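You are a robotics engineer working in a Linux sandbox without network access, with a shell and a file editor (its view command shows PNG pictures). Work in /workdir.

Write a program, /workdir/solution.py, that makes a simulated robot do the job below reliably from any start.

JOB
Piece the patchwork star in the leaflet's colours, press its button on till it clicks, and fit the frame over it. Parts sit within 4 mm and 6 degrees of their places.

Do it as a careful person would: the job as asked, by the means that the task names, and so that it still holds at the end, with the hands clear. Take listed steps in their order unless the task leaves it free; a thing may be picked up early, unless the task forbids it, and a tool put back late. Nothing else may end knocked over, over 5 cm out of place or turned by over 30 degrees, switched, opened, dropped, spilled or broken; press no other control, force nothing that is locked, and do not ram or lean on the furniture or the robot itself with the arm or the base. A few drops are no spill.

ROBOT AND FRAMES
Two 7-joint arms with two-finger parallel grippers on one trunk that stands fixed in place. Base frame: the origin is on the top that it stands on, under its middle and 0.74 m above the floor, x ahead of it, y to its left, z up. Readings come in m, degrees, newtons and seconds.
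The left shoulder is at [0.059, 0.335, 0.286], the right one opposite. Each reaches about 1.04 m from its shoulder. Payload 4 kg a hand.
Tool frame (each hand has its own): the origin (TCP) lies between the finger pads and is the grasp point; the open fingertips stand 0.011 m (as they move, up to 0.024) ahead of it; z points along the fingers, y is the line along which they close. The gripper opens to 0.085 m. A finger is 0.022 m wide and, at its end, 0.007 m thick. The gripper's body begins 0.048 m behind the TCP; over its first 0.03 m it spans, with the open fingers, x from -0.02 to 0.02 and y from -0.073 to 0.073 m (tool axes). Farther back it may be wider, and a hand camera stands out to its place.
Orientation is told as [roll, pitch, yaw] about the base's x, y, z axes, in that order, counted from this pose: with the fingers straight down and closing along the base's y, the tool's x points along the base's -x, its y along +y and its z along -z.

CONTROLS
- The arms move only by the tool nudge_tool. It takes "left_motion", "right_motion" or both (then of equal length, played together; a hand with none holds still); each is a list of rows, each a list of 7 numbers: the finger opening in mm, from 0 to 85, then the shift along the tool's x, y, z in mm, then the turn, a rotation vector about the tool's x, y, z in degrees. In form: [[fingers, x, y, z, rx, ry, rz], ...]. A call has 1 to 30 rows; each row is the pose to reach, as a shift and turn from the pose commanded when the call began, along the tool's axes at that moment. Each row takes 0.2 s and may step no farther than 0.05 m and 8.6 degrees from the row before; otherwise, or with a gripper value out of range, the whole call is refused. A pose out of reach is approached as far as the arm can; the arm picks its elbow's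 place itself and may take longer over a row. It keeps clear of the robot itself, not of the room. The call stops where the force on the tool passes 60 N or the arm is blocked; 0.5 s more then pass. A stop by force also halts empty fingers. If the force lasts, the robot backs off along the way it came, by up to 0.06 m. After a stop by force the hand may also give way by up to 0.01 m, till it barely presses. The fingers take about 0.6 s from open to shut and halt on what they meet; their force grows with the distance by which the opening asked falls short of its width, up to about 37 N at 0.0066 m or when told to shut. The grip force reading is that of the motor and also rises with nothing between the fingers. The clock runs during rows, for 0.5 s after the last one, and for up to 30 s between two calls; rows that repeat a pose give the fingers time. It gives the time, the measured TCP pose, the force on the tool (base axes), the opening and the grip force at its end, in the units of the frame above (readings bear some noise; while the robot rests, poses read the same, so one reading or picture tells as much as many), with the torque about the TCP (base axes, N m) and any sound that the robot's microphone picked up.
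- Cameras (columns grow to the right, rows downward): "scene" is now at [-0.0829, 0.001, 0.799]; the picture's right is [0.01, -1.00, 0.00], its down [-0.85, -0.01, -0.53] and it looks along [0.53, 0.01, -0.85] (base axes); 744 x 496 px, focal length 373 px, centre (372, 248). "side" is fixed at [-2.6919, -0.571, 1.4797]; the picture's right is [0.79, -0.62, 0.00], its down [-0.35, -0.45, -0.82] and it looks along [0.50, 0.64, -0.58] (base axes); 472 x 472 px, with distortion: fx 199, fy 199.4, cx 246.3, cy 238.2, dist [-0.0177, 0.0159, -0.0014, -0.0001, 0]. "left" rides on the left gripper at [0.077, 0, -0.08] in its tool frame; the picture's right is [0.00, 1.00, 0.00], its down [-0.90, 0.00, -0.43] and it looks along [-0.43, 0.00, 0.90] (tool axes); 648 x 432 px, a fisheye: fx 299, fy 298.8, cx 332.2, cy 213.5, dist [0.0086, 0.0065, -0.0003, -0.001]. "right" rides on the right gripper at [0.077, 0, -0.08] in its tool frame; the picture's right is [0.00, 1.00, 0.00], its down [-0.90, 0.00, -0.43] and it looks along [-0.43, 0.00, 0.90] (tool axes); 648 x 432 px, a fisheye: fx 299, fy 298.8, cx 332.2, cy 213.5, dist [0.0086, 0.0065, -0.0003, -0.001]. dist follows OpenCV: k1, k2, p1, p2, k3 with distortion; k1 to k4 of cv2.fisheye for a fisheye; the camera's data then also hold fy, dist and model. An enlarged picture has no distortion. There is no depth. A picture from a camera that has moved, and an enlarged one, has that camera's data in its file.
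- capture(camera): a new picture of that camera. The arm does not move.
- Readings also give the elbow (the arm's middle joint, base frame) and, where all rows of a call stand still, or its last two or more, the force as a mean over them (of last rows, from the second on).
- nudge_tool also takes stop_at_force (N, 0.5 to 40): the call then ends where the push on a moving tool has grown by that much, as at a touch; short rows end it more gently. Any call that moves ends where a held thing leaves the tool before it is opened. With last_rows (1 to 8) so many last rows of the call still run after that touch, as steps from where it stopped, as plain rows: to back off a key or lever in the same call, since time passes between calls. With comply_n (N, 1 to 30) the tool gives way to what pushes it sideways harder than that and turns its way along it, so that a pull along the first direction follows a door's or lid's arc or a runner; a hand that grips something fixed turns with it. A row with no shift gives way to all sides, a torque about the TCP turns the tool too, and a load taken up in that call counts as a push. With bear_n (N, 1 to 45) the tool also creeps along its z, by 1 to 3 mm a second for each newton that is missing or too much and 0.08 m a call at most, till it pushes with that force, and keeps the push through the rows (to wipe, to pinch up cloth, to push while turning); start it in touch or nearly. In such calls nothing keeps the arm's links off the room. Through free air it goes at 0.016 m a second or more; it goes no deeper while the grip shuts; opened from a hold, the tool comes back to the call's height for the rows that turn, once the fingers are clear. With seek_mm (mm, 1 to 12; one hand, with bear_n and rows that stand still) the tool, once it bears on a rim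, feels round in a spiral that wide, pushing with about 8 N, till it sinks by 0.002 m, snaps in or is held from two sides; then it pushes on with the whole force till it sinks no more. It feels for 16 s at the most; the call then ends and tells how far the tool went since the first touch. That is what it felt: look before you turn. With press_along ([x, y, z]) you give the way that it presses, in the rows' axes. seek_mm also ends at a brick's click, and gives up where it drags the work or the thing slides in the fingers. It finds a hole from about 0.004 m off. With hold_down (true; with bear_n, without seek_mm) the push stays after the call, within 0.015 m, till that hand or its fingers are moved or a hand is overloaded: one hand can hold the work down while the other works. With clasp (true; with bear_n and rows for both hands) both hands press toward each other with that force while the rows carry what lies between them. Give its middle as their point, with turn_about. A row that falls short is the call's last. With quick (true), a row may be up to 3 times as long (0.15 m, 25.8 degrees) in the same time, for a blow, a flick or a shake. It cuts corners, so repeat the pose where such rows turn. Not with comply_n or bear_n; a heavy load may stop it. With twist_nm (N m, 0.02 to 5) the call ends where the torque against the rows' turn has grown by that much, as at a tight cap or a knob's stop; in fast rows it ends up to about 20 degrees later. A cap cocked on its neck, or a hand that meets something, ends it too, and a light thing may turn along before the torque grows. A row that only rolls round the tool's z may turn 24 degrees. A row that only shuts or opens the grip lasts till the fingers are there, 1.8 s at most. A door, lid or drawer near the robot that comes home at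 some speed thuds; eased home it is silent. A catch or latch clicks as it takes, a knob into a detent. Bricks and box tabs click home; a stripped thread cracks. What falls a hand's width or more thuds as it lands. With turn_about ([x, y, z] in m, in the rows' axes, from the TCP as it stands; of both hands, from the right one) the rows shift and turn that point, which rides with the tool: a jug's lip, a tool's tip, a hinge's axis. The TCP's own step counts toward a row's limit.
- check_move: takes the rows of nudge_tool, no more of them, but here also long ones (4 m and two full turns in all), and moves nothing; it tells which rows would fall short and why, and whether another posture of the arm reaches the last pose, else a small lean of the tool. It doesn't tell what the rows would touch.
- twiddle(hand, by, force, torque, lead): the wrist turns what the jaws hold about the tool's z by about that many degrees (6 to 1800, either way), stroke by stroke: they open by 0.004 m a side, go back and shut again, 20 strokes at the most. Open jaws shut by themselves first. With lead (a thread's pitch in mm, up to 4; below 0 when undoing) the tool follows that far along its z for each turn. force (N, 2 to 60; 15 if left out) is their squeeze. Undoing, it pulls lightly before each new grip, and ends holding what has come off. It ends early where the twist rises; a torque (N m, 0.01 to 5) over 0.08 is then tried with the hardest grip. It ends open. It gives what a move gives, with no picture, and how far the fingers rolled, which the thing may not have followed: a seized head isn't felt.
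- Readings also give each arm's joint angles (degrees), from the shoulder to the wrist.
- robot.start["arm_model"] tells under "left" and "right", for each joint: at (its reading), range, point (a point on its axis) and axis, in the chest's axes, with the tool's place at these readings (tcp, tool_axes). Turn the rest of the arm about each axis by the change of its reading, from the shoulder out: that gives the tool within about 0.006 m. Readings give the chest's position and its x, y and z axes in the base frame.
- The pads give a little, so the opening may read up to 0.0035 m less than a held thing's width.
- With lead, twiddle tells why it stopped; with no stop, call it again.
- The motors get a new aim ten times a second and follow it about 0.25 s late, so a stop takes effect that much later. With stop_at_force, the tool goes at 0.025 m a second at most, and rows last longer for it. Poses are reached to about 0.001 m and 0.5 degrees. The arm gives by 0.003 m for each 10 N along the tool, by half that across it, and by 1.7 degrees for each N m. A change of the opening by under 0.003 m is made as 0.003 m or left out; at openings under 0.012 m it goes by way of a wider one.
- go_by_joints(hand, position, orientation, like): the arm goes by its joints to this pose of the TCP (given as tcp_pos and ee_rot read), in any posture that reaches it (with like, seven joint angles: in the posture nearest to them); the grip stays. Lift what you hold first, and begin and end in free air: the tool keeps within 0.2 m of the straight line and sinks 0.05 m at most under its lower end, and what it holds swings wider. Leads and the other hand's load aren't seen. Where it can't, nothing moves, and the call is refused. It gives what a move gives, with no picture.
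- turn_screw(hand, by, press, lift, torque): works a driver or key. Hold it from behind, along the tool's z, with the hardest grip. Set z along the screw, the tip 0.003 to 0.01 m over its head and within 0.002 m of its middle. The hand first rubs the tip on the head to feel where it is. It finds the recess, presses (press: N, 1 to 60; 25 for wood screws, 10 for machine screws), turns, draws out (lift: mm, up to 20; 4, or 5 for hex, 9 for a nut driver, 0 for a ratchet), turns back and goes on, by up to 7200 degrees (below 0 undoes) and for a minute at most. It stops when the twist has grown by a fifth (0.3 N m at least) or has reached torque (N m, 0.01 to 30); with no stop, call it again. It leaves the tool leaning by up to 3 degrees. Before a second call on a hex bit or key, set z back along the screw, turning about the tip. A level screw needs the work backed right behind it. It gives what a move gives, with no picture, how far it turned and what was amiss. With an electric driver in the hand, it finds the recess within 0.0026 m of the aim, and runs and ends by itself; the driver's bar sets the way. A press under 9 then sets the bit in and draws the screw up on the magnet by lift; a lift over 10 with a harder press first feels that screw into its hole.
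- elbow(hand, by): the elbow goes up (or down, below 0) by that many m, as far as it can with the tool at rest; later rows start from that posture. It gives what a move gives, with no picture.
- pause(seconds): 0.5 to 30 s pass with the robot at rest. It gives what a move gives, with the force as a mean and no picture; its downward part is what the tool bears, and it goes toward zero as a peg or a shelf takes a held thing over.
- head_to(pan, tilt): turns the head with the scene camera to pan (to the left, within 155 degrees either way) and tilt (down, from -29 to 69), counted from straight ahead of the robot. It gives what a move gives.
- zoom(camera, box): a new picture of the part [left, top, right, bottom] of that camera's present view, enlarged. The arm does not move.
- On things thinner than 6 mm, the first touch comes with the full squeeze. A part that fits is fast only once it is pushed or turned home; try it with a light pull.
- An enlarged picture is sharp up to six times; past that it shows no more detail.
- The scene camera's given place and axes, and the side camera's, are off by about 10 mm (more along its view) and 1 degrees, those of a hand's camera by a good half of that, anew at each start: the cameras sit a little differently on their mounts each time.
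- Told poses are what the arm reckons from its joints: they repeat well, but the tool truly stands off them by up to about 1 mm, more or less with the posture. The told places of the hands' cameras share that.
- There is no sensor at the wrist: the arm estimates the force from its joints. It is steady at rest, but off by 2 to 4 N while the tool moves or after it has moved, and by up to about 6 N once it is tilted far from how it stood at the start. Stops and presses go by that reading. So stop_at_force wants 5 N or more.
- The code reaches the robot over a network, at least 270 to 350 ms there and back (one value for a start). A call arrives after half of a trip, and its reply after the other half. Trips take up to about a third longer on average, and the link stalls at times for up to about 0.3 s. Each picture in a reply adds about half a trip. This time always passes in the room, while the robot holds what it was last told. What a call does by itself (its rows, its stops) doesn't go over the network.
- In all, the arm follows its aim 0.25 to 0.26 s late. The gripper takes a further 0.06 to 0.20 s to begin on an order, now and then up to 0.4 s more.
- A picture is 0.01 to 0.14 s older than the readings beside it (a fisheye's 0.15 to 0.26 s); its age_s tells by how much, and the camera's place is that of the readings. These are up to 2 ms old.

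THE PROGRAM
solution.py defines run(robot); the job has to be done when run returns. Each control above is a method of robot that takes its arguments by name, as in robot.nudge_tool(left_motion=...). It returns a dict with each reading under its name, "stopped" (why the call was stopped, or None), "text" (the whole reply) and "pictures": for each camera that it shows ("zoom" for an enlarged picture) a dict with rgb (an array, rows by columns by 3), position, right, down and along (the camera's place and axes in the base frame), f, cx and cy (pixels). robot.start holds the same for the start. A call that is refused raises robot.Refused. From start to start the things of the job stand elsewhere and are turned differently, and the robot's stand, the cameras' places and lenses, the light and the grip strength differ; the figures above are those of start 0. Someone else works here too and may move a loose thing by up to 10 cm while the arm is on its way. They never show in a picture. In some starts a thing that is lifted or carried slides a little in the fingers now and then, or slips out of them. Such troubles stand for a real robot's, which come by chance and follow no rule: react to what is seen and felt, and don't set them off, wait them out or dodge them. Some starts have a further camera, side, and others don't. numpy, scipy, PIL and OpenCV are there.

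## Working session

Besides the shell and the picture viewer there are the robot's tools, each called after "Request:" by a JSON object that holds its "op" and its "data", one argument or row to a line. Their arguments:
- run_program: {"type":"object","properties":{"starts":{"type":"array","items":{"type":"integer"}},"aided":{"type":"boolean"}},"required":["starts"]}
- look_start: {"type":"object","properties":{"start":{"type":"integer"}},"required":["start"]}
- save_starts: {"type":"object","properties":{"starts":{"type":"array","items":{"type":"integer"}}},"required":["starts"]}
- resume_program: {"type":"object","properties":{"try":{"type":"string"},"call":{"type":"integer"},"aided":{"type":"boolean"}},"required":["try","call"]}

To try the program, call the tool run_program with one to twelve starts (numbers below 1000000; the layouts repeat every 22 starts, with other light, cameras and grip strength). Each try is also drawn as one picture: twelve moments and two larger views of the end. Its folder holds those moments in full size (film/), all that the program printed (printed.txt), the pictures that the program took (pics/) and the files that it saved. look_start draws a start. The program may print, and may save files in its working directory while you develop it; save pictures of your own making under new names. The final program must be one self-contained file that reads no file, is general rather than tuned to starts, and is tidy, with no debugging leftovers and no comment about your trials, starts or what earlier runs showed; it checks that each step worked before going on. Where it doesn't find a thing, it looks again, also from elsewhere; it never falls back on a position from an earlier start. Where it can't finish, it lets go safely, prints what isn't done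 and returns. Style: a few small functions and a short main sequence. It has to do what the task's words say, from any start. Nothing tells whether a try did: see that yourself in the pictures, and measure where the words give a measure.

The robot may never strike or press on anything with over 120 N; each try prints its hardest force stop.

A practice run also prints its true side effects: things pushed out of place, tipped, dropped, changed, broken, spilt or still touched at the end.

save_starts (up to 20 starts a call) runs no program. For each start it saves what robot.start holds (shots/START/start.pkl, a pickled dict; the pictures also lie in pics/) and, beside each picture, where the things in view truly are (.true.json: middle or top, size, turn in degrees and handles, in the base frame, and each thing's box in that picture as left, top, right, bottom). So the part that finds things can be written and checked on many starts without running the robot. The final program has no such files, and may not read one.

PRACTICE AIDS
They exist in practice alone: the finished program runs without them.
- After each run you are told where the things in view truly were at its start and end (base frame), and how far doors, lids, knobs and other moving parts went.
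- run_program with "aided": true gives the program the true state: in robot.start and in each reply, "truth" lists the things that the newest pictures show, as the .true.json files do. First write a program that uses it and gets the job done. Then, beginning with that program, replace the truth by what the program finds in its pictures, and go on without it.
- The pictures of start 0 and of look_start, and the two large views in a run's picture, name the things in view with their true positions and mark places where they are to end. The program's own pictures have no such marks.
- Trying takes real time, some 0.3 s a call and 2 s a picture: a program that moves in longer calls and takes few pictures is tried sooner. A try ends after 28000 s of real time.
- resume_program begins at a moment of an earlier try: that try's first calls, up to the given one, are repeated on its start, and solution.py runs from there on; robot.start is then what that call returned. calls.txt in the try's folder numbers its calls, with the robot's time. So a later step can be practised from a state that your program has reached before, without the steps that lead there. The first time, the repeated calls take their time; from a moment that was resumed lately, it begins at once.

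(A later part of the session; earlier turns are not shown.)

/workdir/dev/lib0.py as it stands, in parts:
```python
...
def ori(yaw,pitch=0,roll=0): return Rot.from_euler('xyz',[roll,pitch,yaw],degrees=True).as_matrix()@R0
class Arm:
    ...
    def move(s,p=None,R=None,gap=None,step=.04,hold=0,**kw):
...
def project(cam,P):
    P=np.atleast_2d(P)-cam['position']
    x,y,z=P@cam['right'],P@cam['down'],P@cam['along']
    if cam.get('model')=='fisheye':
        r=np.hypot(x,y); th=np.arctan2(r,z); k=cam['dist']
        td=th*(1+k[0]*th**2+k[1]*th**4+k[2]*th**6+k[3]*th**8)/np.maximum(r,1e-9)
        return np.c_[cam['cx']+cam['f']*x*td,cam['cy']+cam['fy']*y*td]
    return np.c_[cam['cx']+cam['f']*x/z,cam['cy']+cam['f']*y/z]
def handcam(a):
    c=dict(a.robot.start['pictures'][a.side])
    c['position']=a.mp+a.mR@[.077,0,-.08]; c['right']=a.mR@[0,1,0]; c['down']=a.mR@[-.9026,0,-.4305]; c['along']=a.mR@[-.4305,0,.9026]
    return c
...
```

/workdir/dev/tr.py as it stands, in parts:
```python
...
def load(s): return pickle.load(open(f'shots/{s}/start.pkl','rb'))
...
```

```bash
cd /workdir/runs/005_start0; head -2 printed.txt; ls pics/*.png; python3 -c "
import cv2,numpy as np,glob
f=sorted(glob.glob('pics/*zoom.png'))
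a=[cv2.imread(x) for x in f]
cv2.imwrite('/workdir/tmp/a.png',np.vstack([np.hstack(a[:2]),np.hstack(a[2:4])])[::-1,::-1])
b=[cv2.resize(x[::-1,::-1],(480,480),interpolation=cv2.INTER_AREA) for x in a[4:]]
cv2.imwrite('/workdir/tmp/b.png',np.vstack([np.hstack(b[:4]),np.hstack(b[4:8])]))
"
```

```text
left t 4.4 want [0.5  0.14 0.22] got [0.4912 0.1458 0.2288] [6.2, -42.3, 118.4] F [-2.5, -0.8, 2.1] gap 0.0852 0.0 q [38.1, 56.9, 18.4, 45.0, 5.0, 117.6, 37.5] None
3.04 times; it has an f, cx and cy of its own 908.8 623.1 223.1 [-0.5242  0.7654 -0.3734] [-0.8403 -0.5363  0.0803]
pics/000_left.png
pics/000_right.png
pics/000_scene.png
pics/000_side.png
pics/002_zoom.png
pics/003_zoom.png
pics/005_zoom.png
pics/006_zoom.png
pics/009_zoom.png
pics/010_zoom.png
pics/012_left.png
pics/013_zoom.png
pics/016_left.png
pics/017_zoom.png
pics/019_left.png
pics/020_zoom.png
pics/023_zoom.png
pics/024_zoom.png
pics/028_zoom.png
```

View /workdir/tmp/a.png

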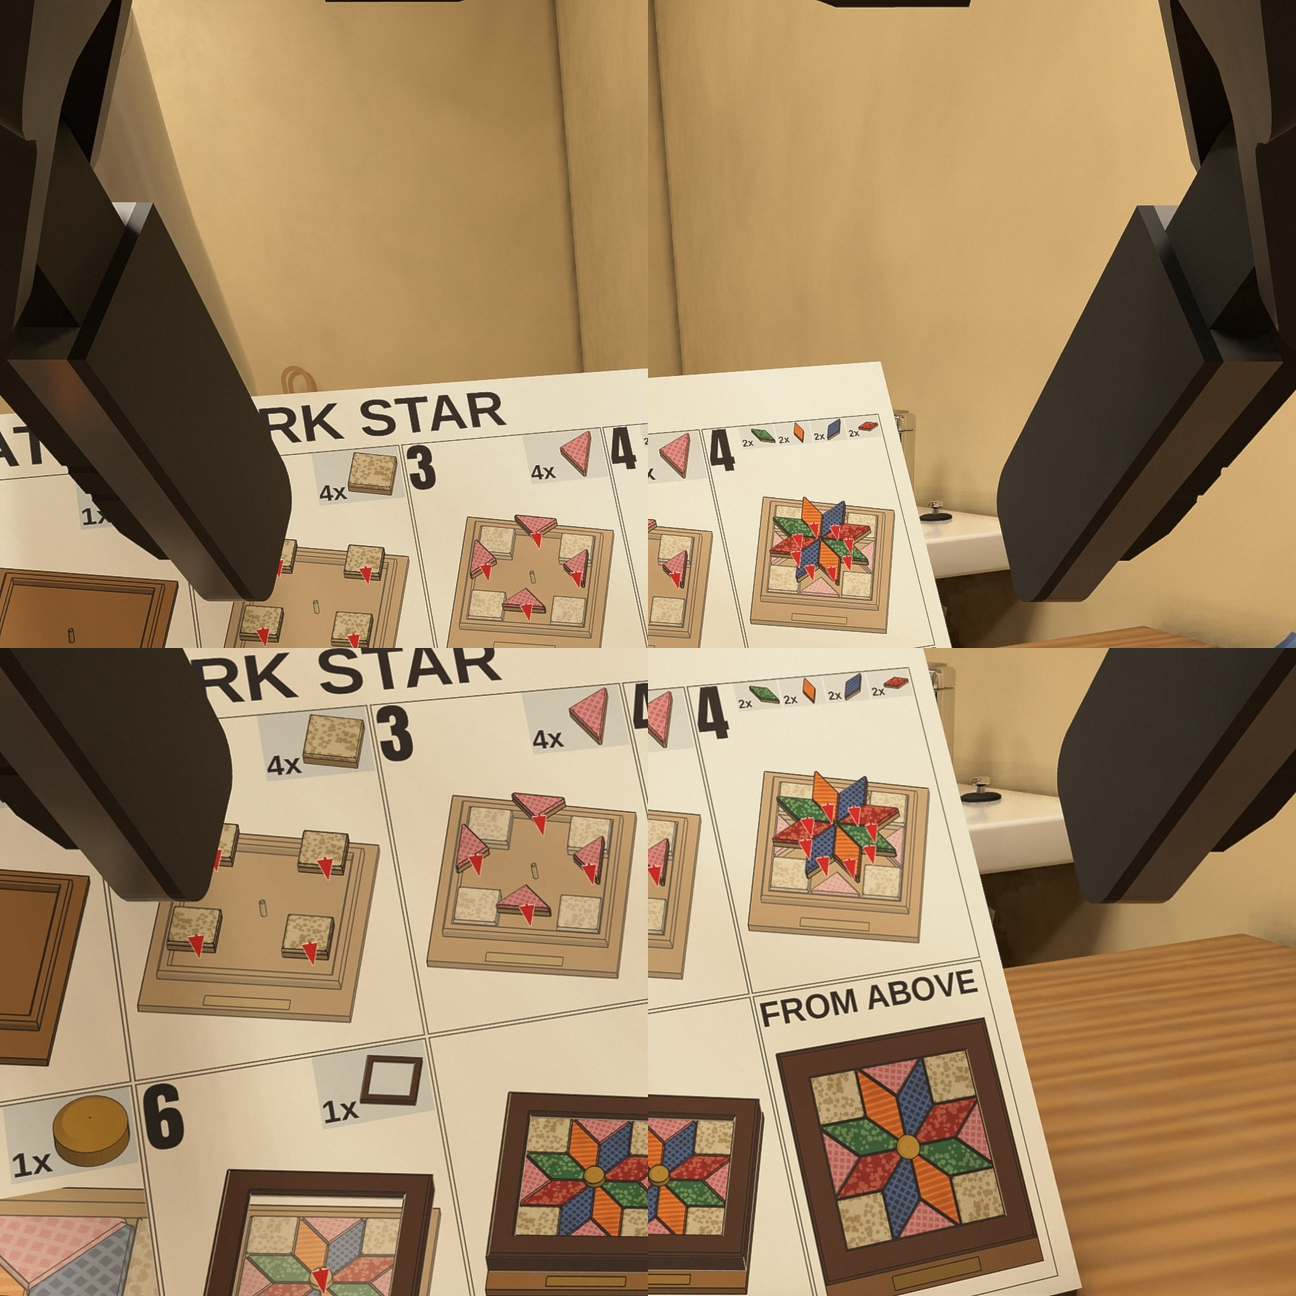

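View /workdir/tmp/b.png

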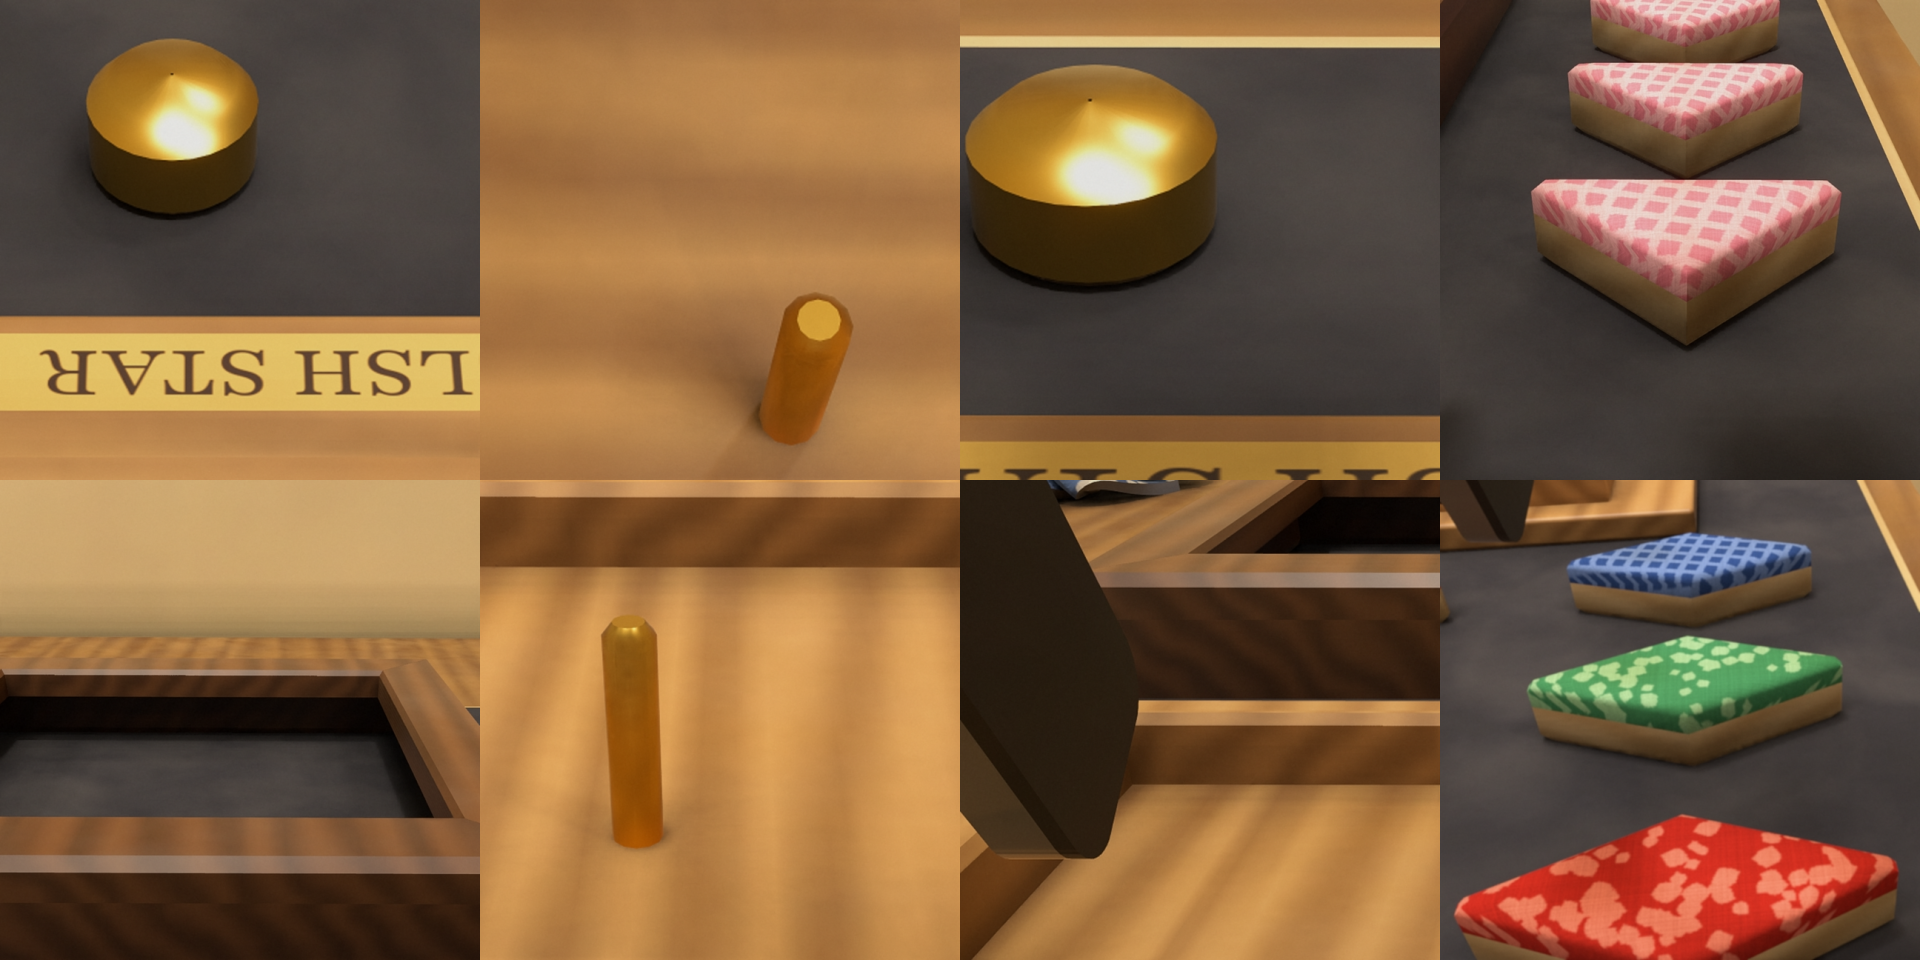

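```bash
cd /workdir; cat dev/lib0.py > solution.py; cat >> solution.py <<'E'
DATA=[]
def shot(a,tag,pts=None,box=None,m=6):
    if box is None:
        uv=project(handcam(a),np.array(pts)); lo=uv.min(0)-m; hi=uv.max(0)+m
        box=[int(max(lo[0],0)),int(max(lo[1],0)),int(min(hi[0],648)),int(min(hi[1],432))]
    z=a.robot.zoom(camera=a.side,box=box); c=z['pictures']['zoom']
    c.update(tag=tag,box=box,tcp=z.get(a.side+'_tcp_pos'),rot=z.get(a.side+'_ee_rot'),gap=a.last[a.side+'_finger_gap'],q=a.last[a.side+'_joint angles'],cmd=(a.p,a.R),truth=z.get('truth'))
    DATA.append(c); print(tag,box,c['f'],c['cx'],c['cy'],c['position'],list(z.keys()))
def cube(c,r,z0,z1,yaw=45):
    return [[c[0]+r*np.sqrt(2)*np.cos(np.radians(yaw+45+90*k)),c[1]+r*np.sqrt(2)*np.sin(np.radians(yaw+45+90*k)),z] for k in range(4) for z in (z0,z1)]
def run(robot):
    L=Arm(robot,'left'); Rr=Arm(robot,'right')
    T=np.array([.485,.089]); F=np.array([.672,.30]); B=np.array([.6,-.024])
    def d(y): return np.array([np.cos(np.radians(y)),np.sin(np.radians(y))])
    for yaw in (-45,45,135,225):
        L.move([*(T+.05*d(yaw)),.15],ori(yaw),hold=3); shot(L,'tray',cube(T,.115,.02,.02))
        L.move([*(T-.0*d(yaw)),.08],ori(yaw),hold=3); shot(L,'tray',box=[130,60,530,330]); shot(L,'pin',cube(T,.015,.02,.05))
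        shot(L,'trayz',box=[332,200,532,400]);shot(L,'trayz',box=[132,200,332,400])
    L.move([*T,.10],ori(90),hold=3)
    for g in (85,60,49,34,24,0):
        L.move(gap=g,hold=3); shot(L,'fingers',box=[190,230,474,432])
    L.move(gap=85)
    for tag,c,r,yaws in (('square',(0.297, 0.049),.035,(225,180,90)),('diamond',(0.452, -0.125),.05,(90,45,-45)),('button',B,.02,(-45,45,135)),('triangle',(0.715, 0.104),.04,(135,45,-45))):
        c=np.array(c)
        for yaw in yaws:
            L.move([*c,.085],ori(yaw),hold=3); shot(L,tag,cube(c,r,.01,.03))
    for yaw in (-45,45,135,225):
        L.move([*(F+.05*d(yaw)),.15],ori(yaw),hold=3); shot(L,'frame',cube(F,.125,.02,.02))
        L.move([*(F-.05*d(yaw)),.075],ori(yaw),hold=3); shot(L,'frame',box=[130,100,530,400])
        shot(L,'framez',box=[332,280,482,430])
    pickle.dump(DATA,open('data.pkl','wb'))
    print('.'*3000)
E
```

```text
(no output)
```

Request:
{"op": "run_program", "data": {
  "starts": [0],
  "aided": true
}}

```text
start 0: the program ran to its end; ended at 124 s after 86 calls; force stops 0; side effects: none; picture: runs/006_start0/film.png
truly, at the start (base frame, m): cream square patch middle [0.127, -0.12, 0.019], turned 45.0 degrees; cream square patch middle [0.184, -0.064, 0.019], turned 45.0 degrees; cream square patch middle [0.24, -0.007, 0.019], turned 45.0 degrees; cream square patch middle [0.297, 0.049, 0.019], turned 45.0 degrees; pink triangle patch middle [0.715, 0.104, 0.019], turned 45.0 degrees; pink triangle patch middle [0.763, 0.152, 0.019], turned 45.0 degrees; pink triangle patch middle [0.811, 0.2, 0.019], turned 45.0 degrees; pink triangle patch middle [0.859, 0.248, 0.019], turned 45.0 degrees; red diamond patch middle [0.35, -0.227, 0.019], turned 135.0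 degrees; blue diamond patch middle [0.209, -0.187, 0.019], turned 135.0 degrees; orange diamond patch middle [0.361, -0.035, 0.019], turned 135.0 degrees; green diamond patch middle [0.401, -0.176, 0.019], turned 135.0 degrees; red diamond patch middle [0.31, -0.086, 0.019], turned 135.0 degrees; blue diamond patch middle [0.452, -0.125, 0.019], turned 135.0 degrees; orange diamond patch middle [0.299, -0.278, 0.019], turned 135.0 degrees; green diamond patch middle [0.26, -0.136, 0.019], turned 135.0 degrees
truly, at the end (base frame, m): cream square patch middle [0.127, -0.12, 0.019], turned 45.0 degrees; cream square patch middle [0.184, -0.064, 0.019], turned 45.0 degrees; cream square patch middle [0.24, -0.007, 0.019], turned 45.0 degrees; cream square patch middle [0.297, 0.049, 0.019], turned 45.0 degrees; pink triangle patch middle [0.715, 0.104, 0.019], turned 45.0 degrees; pink triangle patch middle [0.763, 0.152, 0.019], turned 45.0 degrees; pink triangle patch middle [0.811, 0.2, 0.019], turned 45.0 degrees; pink triangle patch middle [0.859, 0.248, 0.019], turned 45.0 degrees; red diamond patch middle [0.35, -0.227, 0.019], turned 135.0 degrees; blue diamond patch middle [0.209, -0.187, 0.019], turned 135.0 degrees; orange diamond patch middle [0.361, -0.035, 0.019], turned 135.0 degrees; green diamond patch middle [0.401, -0.176, 0.019], turned 135.0 degrees; red diamond patch middle [0.31, -0.086, 0.019], turned 135.0 degrees; blue diamond patch middle [0.452, -0.125, 0.019], turned 135.0 degrees; orange diamond patch middle [0.299, -0.278, 0.019], turned 135.0 degrees; green diamond patch middle [0.26, -0.136, 0.019], turned 135.0 degrees
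................................................................................................................................................................................................................................................................................................................................................................................................................................................................................................................................................................................................................................................................................................................................................................................................................................................................................................................................................................................................................................................................................................................................................................................................................................................................................................................................................................................................................................................................................................................................................................................................................................................................................................................................................................................................................................................................................................................................................................................................................................................................................................................................................................................................................................................................................................................................................................................................................................................................................................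...................................................................................................
```

```bash
cd /workdir/runs/006_start0; ls; grep ^left printed.txt | cut -c6-170 | head -40 | awk 'NR<16 || NR%3==0'; sed -n 2p printed.txt; cat > /workdir/dev/mk.py <<'E'
import cv2,numpy as np
def mosaic(ims,path,cols=4,size=400,labels=None):
    out=[]
    for i,im in enumerate(ims):
        s=size/max(im.shape[:2]); t=np.zeros((size,size,3),np.uint8); r=cv2.resize(np.ascontiguousarray(im),None,fx=s,fy=s,interpolation=cv2.INTER_AREA); t[:r.shape[0],:r.shape[1]]=r[:size,:size]
        cv2.putText(t,str(labels[i] if labels is not None else i),(5,18),0,.55,(0,255,255),1,cv2.LINE_AA); out.append(t)
    while len(out)%cols: out.append(np.zeros_like(out[0]))
    cv2.imwrite(path,np.vstack([np.hstack(out[i:i+cols]) for i in range(0,len(out),cols)])[:,:,::-1])
E
cd /workdir/dev; python3 -c "
import pickle
from mk import *
D=pickle.load(open('../runs/006_start0/data.pkl','rb'))
idx=[0,1,3,6,20,23,25,26,30,35,41,42]
mosaic([D[i]['rgb'] for i in idx],'../tmp/a.png',4,450,idx)
"
```

```text
calls.txt
data.pkl
film
film.png
pics
printed.txt
solution.py
t 2.7 want [0.5204 0.0536 0.15  ] got [0.52   0.0538 0.1493] [0.1, 0.0, -45.0] F [-0.5, -2.1, 0.6] gap 0.0852 0.1 q [8.4, 46.0, -42.5, 79.7, 32.1, 66.6, 170.2] None
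t 5.1 want [0.485 0.089 0.08 ] got [0.4853 0.0894 0.08  ] [0.1, 0.0, -45.0] F [0.9, -2.1, 2.9] gap 0.0852 0.1 q [5.3, 46.6, -40.2, 94.6, 36.3, 52.6, 165.5] None
t 10.7 want [0.5204 0.1244 0.15  ] got [0.5203 0.1238 0.1503] [0.0, -0.1, 44.9] F [-1.2, -3.6, -0.1] gap 0.0852 0.1 q [11.9, 36.7, -19.8, 87.6, 13.8, 58.1, 99.7] Non
t 13.2 want [0.485 0.089 0.08 ] got [0.4848 0.0897 0.0799] [0.0, -0.1, 44.9] F [0.5, -1.7, 1.3] gap 0.0852 0.1 q [18.0, 40.9, -18.1, 95.3, 16.4, 46.4, 91.8] None
t 18.7 want [0.4496 0.1244 0.15  ] got [0.4498 0.1243 0.1501] [0.3, 0.1, 134.9] F [-0.6, -1.8, -1.6] gap 0.0852 0.1 q [30.9, 27.8, 5.0, 101.3, -3.3, 51.1, 20.7] None
t 21.2 want [0.485 0.089 0.08 ] got [0.4848 0.0889 0.0798] [-0.1, -0.1, 134.9] F [0.5, -1.5, 0.0] gap 0.0852 0.0 q [32.3, 39.2, 4.4, 95.8, -3.7, 45.2, 18.8] None
t 26.7 want [0.4496 0.0536 0.15  ] got [0.4498 0.0538 0.1499] [0.2, -0.1, -135.0] F [0.3, -3.5, -1.0] gap 0.0852 0.0 q [54.9, 33.9, 30.7, 94.8, -20.1, 56.7, -62.4] N
t 29.3 want [0.485 0.089 0.08 ] got [0.4849 0.0894 0.08  ] [0.1, -0.1, -135.0] F [-0.8, -1.1, -0.2] gap 0.0852 0.1 q [46.5, 41.0, 27.2, 96.7, -24.0, 48.0, -53.7] Non
t 35.9 want [0.485 0.089 0.1  ] got [0.4851 0.0893 0.1002] [-0.2, -0.2, 89.9] F [-0.4, -2.6, 0.4] gap 0.0852 0.1 q [23.6, 37.9, -9.2, 94.5, 7.9, 48.1, 53.9] None
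t 37.5 want [0.485 0.089 0.1  ] got [0.4851 0.0893 0.1001] [-0.2, -0.2, 89.9] F [-0.4, -2.7, 0.3] gap 0.0852 0.2 q [23.6, 37.9, -9.2, 94.5, 7.9, 48.1, 53.9] None
t 39.9 want [0.485 0.089 0.1  ] got [0.4851 0.0893 0.1001] [-0.2, -0.2, 89.9] F [-0.4, -2.7, 0.4] gap 0.0605 0.1 q [23.6, 37.9, -9.2, 94.5, 7.9, 48.1, 53.9] None
t 42.1 want [0.485 0.089 0.1  ] got [0.4851 0.0893 0.1   ] [-0.2, -0.2, 89.9] F [-0.4, -2.7, 0.4] gap 0.0492 0.1 q [23.6, 37.9, -9.2, 94.5, 7.9, 48.1, 53.9] None
t 44.4 want [0.485 0.089 0.1  ] got [0.4851 0.0893 0.1   ] [-0.2, -0.2, 89.9] F [-0.4, -2.7, 0.4] gap 0.0343 0.1 q [23.7, 37.9, -9.2, 94.5, 7.9, 48.1, 53.9] None
t 46.8 want [0.485 0.089 0.1  ] got [0.485  0.0893 0.0999] [-0.2, -0.2, 89.9] F [-0.4, -2.7, 0.4] gap 0.0245 0.0 q [23.7, 37.9, -9.2, 94.6, 7.9, 48.1, 53.9] None
t 49.1 want [0.485 0.089 0.1  ] got [0.485  0.0894 0.0999] [-0.2, -0.2, 89.9] F [-0.4, -2.7, 0.3] gap 0.0 27.4 q [23.7, 37.9, -9.2, 94.6, 7.9, 48.1, 53.9] None
t 59.0 want [0.297 0.049 0.085] got [0.2971 0.0487 0.0844] [-0.1, 0.2, -179.8] F [0.1, -2.8, -0.8] gap 0.0852 0.1 q [62.0, 28.2, 16.3, 119.7, -13.4, 33.8, -36.6] Non
t 69.3 want [ 0.452 -0.125  0.085] got [ 0.4525 -0.1248  0.0847] [0.0, 0.0, 44.9] F [0.2, -0.3, 0.7] gap 0.0852 0.0 q [39.7, 53.0, -19.9, 68.0, 18.0, 61.9, 74.5] Non
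t 80.6 want [ 0.6   -0.024  0.085] got [ 0.5998 -0.0236  0.0849] [-0.1, 0.0, 44.9] F [-0.8, -1.1, 0.5] gap 0.0852 0.0 q [24.2, 59.5, -23.1, 54.3, 21.1, 69.6, 91.1] N
t 92.0 want [0.715 0.104 0.085] got [0.7151 0.1044 0.0852] [0.0, 0.0, 45.0] F [0.8, -1.7, -1.1] gap 0.0852 0.1 q [14.3, 67.3, -18.3, 34.7, 17.1, 79.6, 110.2] None
t 101.5 want [0.6366 0.3354 0.075 ] got [0.6665 0.2867 0.1297] [0.3, -0.2, -38.0] F [0.9, -3.3, -1.3] gap 0.0852 0.1 q [-21.2, 81.5, -101.9, 62.7, 88.0, 104.2, 175.4
t 113.4 want [0.6366 0.3354 0.15  ] got [0.6352 0.3373 0.1444] [0.5, -0.1, 134.9] F [1.2, -3.9, -0.2] gap 0.0852 0.1 q [-30.1, 74.1, -92.1, 69.4, 75.3, 97.6, 4.5] No
t 123.4 want [0.7074 0.3354 0.075 ] got [0.7057 0.3367 0.0688] [0.0, -0.3, -135.1] F [-0.6, -3.0, -0.7] gap 0.0852 0.1 q [-22.5, 78.6, -80.8, 53.6, 75.1, 89.5, -75.0
tray [167, 0, 496, 262] 428.0 325.7 495.4 [0.4653 0.1083 0.2297] ['stopped', 'text', '1.43 times; it has an f, cx and cy of its own', 'truth', 'pictures']
```

View /workdir/tmp/a.png

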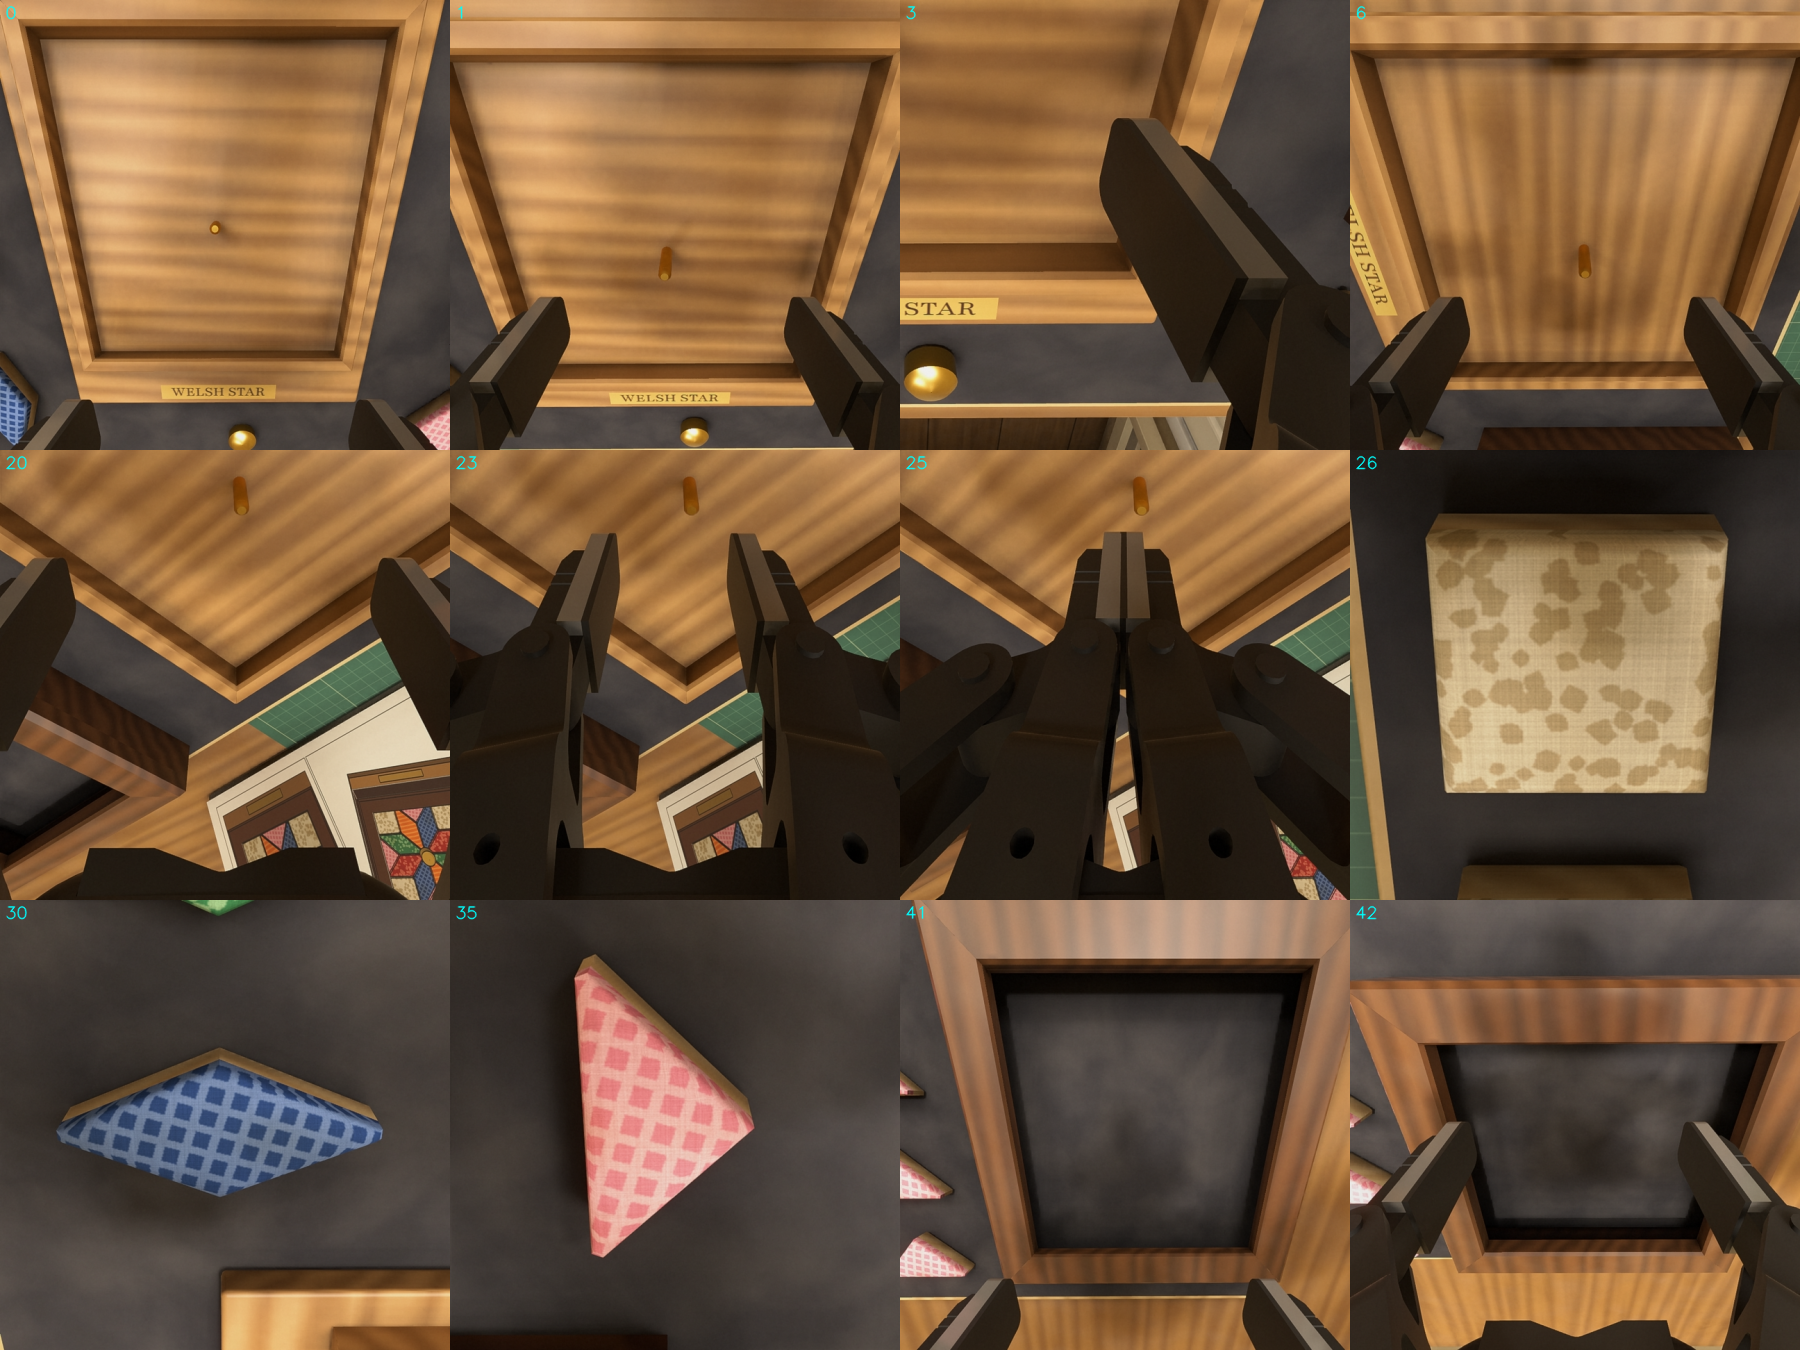

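```bash
cd /workdir/dev; cat > geo.py <<'E'
import pickle,numpy as np,cv2
from scipy.spatial.transform import Rotation as Rot
from scipy.optimize import least_squares
from scipy.ndimage import map_coordinates
from mk import mosaic
def pose(p=(0,0,0),R=np.eye(3)):
    T=np.eye(4);T[:3,:3]=R;T[:3,3]=p;return T
def twist(v): return pose(v[:3],Rot.from_rotvec(v[3:],degrees=True).as_matrix())
def flat(x,y,z,yaw): return twist([x,y,z,0,0,yaw])
def ap(T,P): return np.asarray(P,float)@T[:3,:3].T+T[:3,3]
inv=np.linalg.inv
def campose(c): return pose(np.array(c['position'])*1000,Rot.from_matrix(np.c_[c['right'],c['down'],c['along']]).as_matrix())
def proj(c,T,P):
    Q=ap(inv(T),P); return Q[...,:2]/Q[...,2:]*c['f']+[c['cx']-.5,c['cy']-.5]
def back(c,T,uv,z):
    d=T[:3,:3]@[(uv[0]+.5-c['cx'])/c['f'],(uv[1]+.5-c['cy'])/c['f'],1]; return T[:3,3]+d*(z-T[2,3])/d[2]
def draw(c,T,segs,scale=1,im=None,col=(0,255,0)):
    if im is None: im=cv2.resize(c['rgb'],None,fx=scale,fy=scale,interpolation=cv2.INTER_CUBIC)
    for a,b in segs:
        P=np.linspace(a,b,40); 
        ok=ap(inv(T),P)[:,2]>10
        for u in (proj(c,T,P[ok])+.5)*scale-.5:
            if abs(u).max()<1e4: cv2.circle(im,tuple(np.round(u*16).astype(int).tolist()),16,col,-1,cv2.LINE_AA,4)
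    return im
E
python3 -c "
from geo import *
D=pickle.load(open('../runs/006_start0/data.pkl','rb'))
mosaic([D[i]['rgb'] for i in (10,14,8,46)],'../tmp/a.png',2,648,(10,14,8,46))
print([ (i,c['tag']) for i,c in enumerate(D)][18:])
"
```

```text
[(18, 'trayz'), (19, 'trayz'), (20, 'fingers'), (21, 'fingers'), (22, 'fingers'), (23, 'fingers'), (24, 'fingers'), (25, 'fingers'), (26, 'square'), (27, 'square'), (28, 'square'), (29, 'diamond'), (30, 'diamond'), (31, 'diamond'), (32, 'button'), (33, 'button'), (34, 'button'), (35, 'triangle'), (36, 'triangle'), (37, 'triangle'), (38, 'frame'), (39, 'frame'), (40, 'framez'), (41, 'frame'), (42, 'frame'), (43, 'framez'), (44, 'frame'), (45, 'frame'), (46, 'framez'), (47, 'frame'), (48, 'frame'), (49, 'framez')]
```

View /workdir/tmp/a.png

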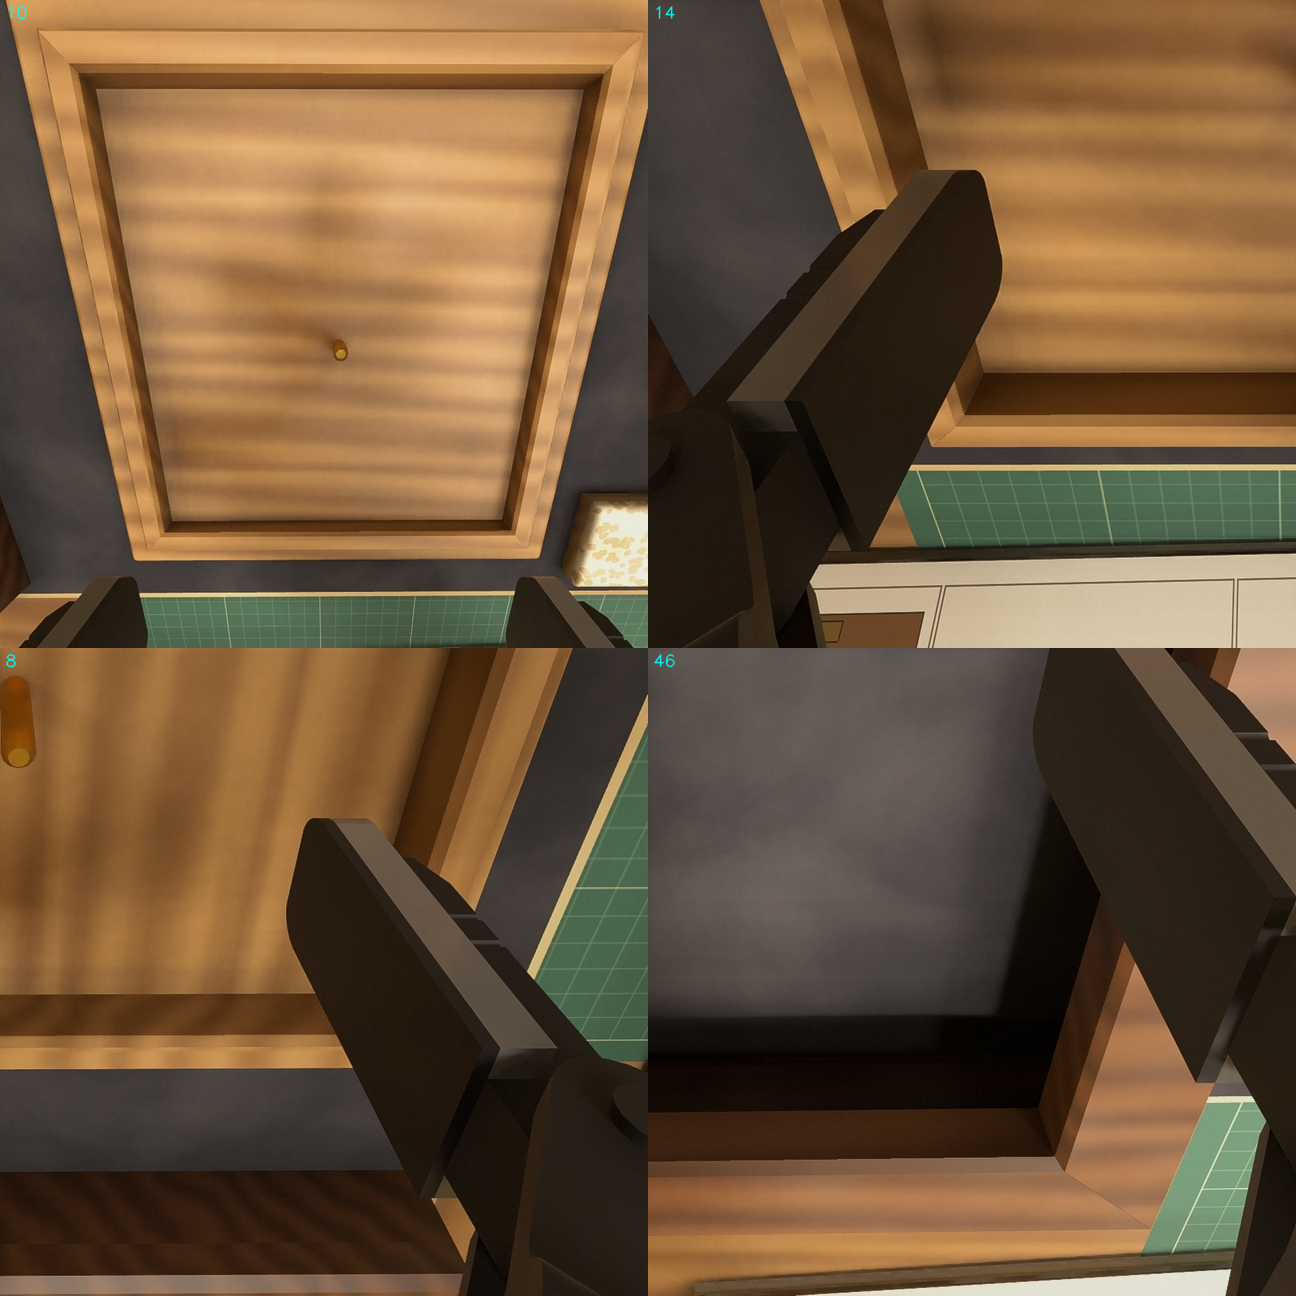

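```bash
cd /workdir/dev; cat >> geo.py <<'E'
MOUNT=pose([77,0,-80],Rot.from_matrix(np.array([[0,1,0],[-.9026,0,-.4305],[-.4305,0,.9026]]).T).as_matrix())
def ring(w,z,y0=None):
    y0=-w if y0 is None else y0
    c=np.array([[w,y0,z],[w,w,z],[-w,w,z],[-w,y0,z]],float); return [(c[i],c[(i+1)%4]) for i in range(4)]
def measure(c,T,segs,reach,n=8,mask=None,minstep=6):
    """returns list (seg idx, t, uv, normal, strength)"""
    im=c.setdefault('fl',c['rgb'].astype(np.float32)); out=[]
    for i,s in enumerate(segs):
        if s is None: continue
        a,b=s[:2]; sign=s[2] if len(s)>2 else 0
        for k in range(n):
            t0,t1=.06+.88*k/n,.06+.88*(k+1)/n
            P=np.array([a+(b-a)*t for t in (t0,(t0+t1)/2,t1)])
            if ap(inv(T),P)[:,2].min()<20: continue
            u=proj(c,T,P); d=u[2]-u[0]; nn=np.array([d[1],-d[0]])/np.linalg.norm(d)
            if u.min()<reach+3 or u[:,0].max()>im.shape[1]-reach-4 or u[:,1].max()>im.shape[0]-reach-4: continue
            if mask is not None and mask[u[:,1].astype(int),u[:,0].astype(int)].any(): continue
            o=np.arange(-reach-1,reach+1.01,.25)
            g=(np.linspace(u[0],u[2],20)[:,None]+o[None,:,None]*nn).astype(np.float32)
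            pr=cv2.remap(im,g[...,0],g[...,1],cv2.INTER_LINEAR).mean(0)
            dd=pr[8:]-pr[:-8]; st=np.linalg.norm(dd,axis=1) if not sign else sign*dd.sum(1)/1.73
            j=st.argmax()
            if st[j]<minstep or j in (0,len(st)-1): continue
            w=np.clip(st-.6*st[j],0,None)*(abs(np.arange(len(st))-j)<7)
            out.append((i,(t0+t1)/2,u[1]+nn*(w@o[4:-4])/w.sum(),nn,st[j]))
    return out
def bundle(views,model,par,free,reaches,prior=None,verbose=True,n=8,minstep=6):
    """model(par,k)->(T cam in object frame,segs,mask)"""
    for reach in reaches:
        obs={}
        for k in views:
            T,segs,mask=model(par,k); obs[k]=measure(views[k],T,segs,reach,n,mask,minstep)
        def res(x,split=False):
            p=dict(par); p.update(zip(free,x)); R=[];I=[]
            for k,ob in obs.items():
                if not ob: continue
                T,segs,_=model(p,k,True)
                P=np.array([segs[i][0]+(segs[i][1]-segs[i][0])*t for i,t,*_ in ob])
                R.append(((proj(views[k],T,P)-np.array([o[2] for o in ob]))*np.array([o[3] for o in ob])).sum(1)); I+=[(k,o[0]) for o in ob]
            if split: return np.concatenate(R),np.array(I)
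            if prior: R.append(np.array(prior(p)))
            return np.concatenate(R)
        s=least_squares(res,[par[f] for f in free],loss='cauchy' if reach<5 else 'soft_l1',f_scale=max(.3,reach/8),max_nfev=25)
        par.update(zip(free,s.x)); r,I=res(s.x,True)
        if verbose: print('reach',reach,len(r),'med',np.median(abs(r)).round(3),{f:round(float(par[f]),2) for f in free if '_' not in f})
    return r,I
def fingermask(c,T_cam_in_tool,gap=85):
    m=np.zeros(c['rgb'].shape[:2],np.uint8)
    tip=11+np.sqrt(57.5**2-(gap/2-5.5)**2)-44
    for s in (1,-1):
        P=[[x,s*y,z] for x in (-16,16) for y,z in ((gap/2-5,tip+5),(gap/2+16,tip+5),(gap/2-5,-45),(gap/2+40,-45))]
        cv2.fillConvexPoly(m,cv2.convexHull(proj(c,T_cam_in_tool,P).astype(np.int32)),1)
    return m
E
cat > fit_tray.py <<'E'
from geo import *
D=pickle.load(open('../runs/006_start0/data.pkl','rb'))
c=D[10];T=campose(c)
P=np.array([back(c,T,u,21) for u in [(96,89),(583,89),(503,520),(172,521)]]); print(P.round(1),P.mean(0),np.linalg.norm(P-np.roll(P,1,0),axis=1))
c=D[0];T=campose(c)
P=np.array([back(c,T,np.array(u)*648/450,21) for u in [(41,39),(386,40),(334,351),(102,351)]]); print(P.round(1),P.mean(0),np.linalg.norm(P-np.roll(P,1,0),axis=1))
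V={k:D[k] for k in range(20) if D[k]['tag']!='pin'}
M={k:fingermask(D[k],MOUNT) for k in V}
par=dict(x=485,y=86,z=21,yaw=45,w=86.5,h=11,w2=89,h2=14,w3=97,wp=106,wq=130,hp=0,**{f'e{i}':0 for i in range(6)},**{f'v_{k}_{i}':0 for k in range(20) for i in range(6)})
stage=0
def model(p,k,all=False):
    kk=k//5*5+min(k%5,1)
    T=inv(flat(p['x'],p['y'],p['z'],p['yaw']))@campose(D[k])@inv(MOUNT)@twist([p[f'v_{kk}_{i}'] for i in range(6)])@MOUNT@twist([p[f'e{i}'] for i in range(6)])
    segs=[(*s,1) for s in ring(p['w'],0)]
    if stage>0: segs+=[(*s,-1) for s in ring(p['w'],p['h'])]
    if stage>1:
        segs+=ring(p['w2'],p['h2'])
        segs+=[(*s,1) if k%5==0 or i==3 else None for i,s in enumerate(ring(p['wp'],p['hp'],-p['wq']))]
        segs+=[s for i,s in enumerate(ring(p['w3'],p['h2']))]
    return T,segs,M[k]
E6=[f'e{i}' for i in range(6)]
if __name__=='__main__':
    pr=lambda p:[p[f'e{i}']/(10 if i<3 else 1) for i in range(6)]
    bundle(V,model,par,['x','y','z','yaw','w']+E6,[50,20,6],pr)
    stage=1
    bundle(V,model,par,['x','y','z','yaw','w','h']+E6,[12,4],pr)
    stage=2
    T=model(par,10)[0]
    for nm,u,z in [('w2',(70,64),14),('w3',(39,30),14),('wp',(134,559),0),('wp',(539,558),0)]: print(nm,back(D[10],T,u,z))
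    print(back(D[0],model(par,0)[0],np.array([200,402])*648/450,0))
    pickle.dump(par,open('tray.pkl','wb'))
    mosaic([draw(D[k],model(par,k)[0],[s[:2] for s in model(par,k)[1] if s]) for k in (10,8)],'../tmp/a.png',2,648)
E
time python3 fit_tray.py
```

```text
[[613.   82.7  21. ]
 [484.8 -45.   21. ]
 [354.7  83.   21. ]
 [484.6 212.6  21. ]] [484.27994162  83.32934403  21.        ] [182.55190249 180.91872114 182.550624   183.50848017]
[[342.7  95.   21. ]
 [470.6 222.2  21. ]
 [600.4  93.9  21. ]
 [471.1 -34.8  21. ]] [471.21030496  94.05811631  21.        ] [182.57939399 180.43437047 182.45319771 182.46840049]
reach 50 228 med 4.421 {'x': 479.39, 'y': 88.46, 'z': -30.91, 'yaw': 45.18, 'w': 90.36, 'e0': 0.05, 'e1': -19.13, 'e2': 53.74, 'e3': 0.31, 'e4': 0.18, 'e5': -0.05}
reach 20 235 med 0.348 {'x': 478.15, 'y': 88.84, 'z': 28.58, 'yaw': 44.78, 'w': 85.64, 'e0': 0.42, 'e1': 8.45, 'e2': 8.95, 'e3': 0.4, 'e4': 0.09, 'e5': 0.17}
reach 6 235 med 0.288 {'x': 478.08, 'y': 88.84, 'z': 35.26, 'yaw': 44.78, 'w': 85.76, 'e0': 0.51, 'e1': 11.55, 'e2': 2.77, 'e3': 0.45, 'e4': 0.06, 'e5': 0.18}
reach 12 467 med 1.31 {'x': 477.74, 'y': 88.68, 'z': 47.84, 'yaw': 44.61, 'w': 86.84, 'h': 12.97, 'e0': 0.04, 'e1': 18.94, 'e2': -9.84, 'e3': 0.81, 'e4': 0.17, 'e5': 0.26}
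reach 4 427 med 0.401 {'x': 478.07, 'y': 88.87, 'z': 38.67, 'yaw': 44.78, 'w': 86.36, 'h': 12.02, 'e0': 0.44, 'e1': 16.09, 'e2': -0.45, 'e3': 1.16, 'e4': 0.09, 'e5': 0.19}
w2 [ 87.81140079 -87.66077854  14.        ]
w3 [ 95.55119797 -95.74758709  14.        ]
wp [109.8462653  109.40186714   0.        ]
wp [-110.33855652  110.00823921    0.        ]
[ -14.71402917 -132.16383499    0.        ]
real	0m4.159s
user	0m3.542s
sys	0m0.475s
```

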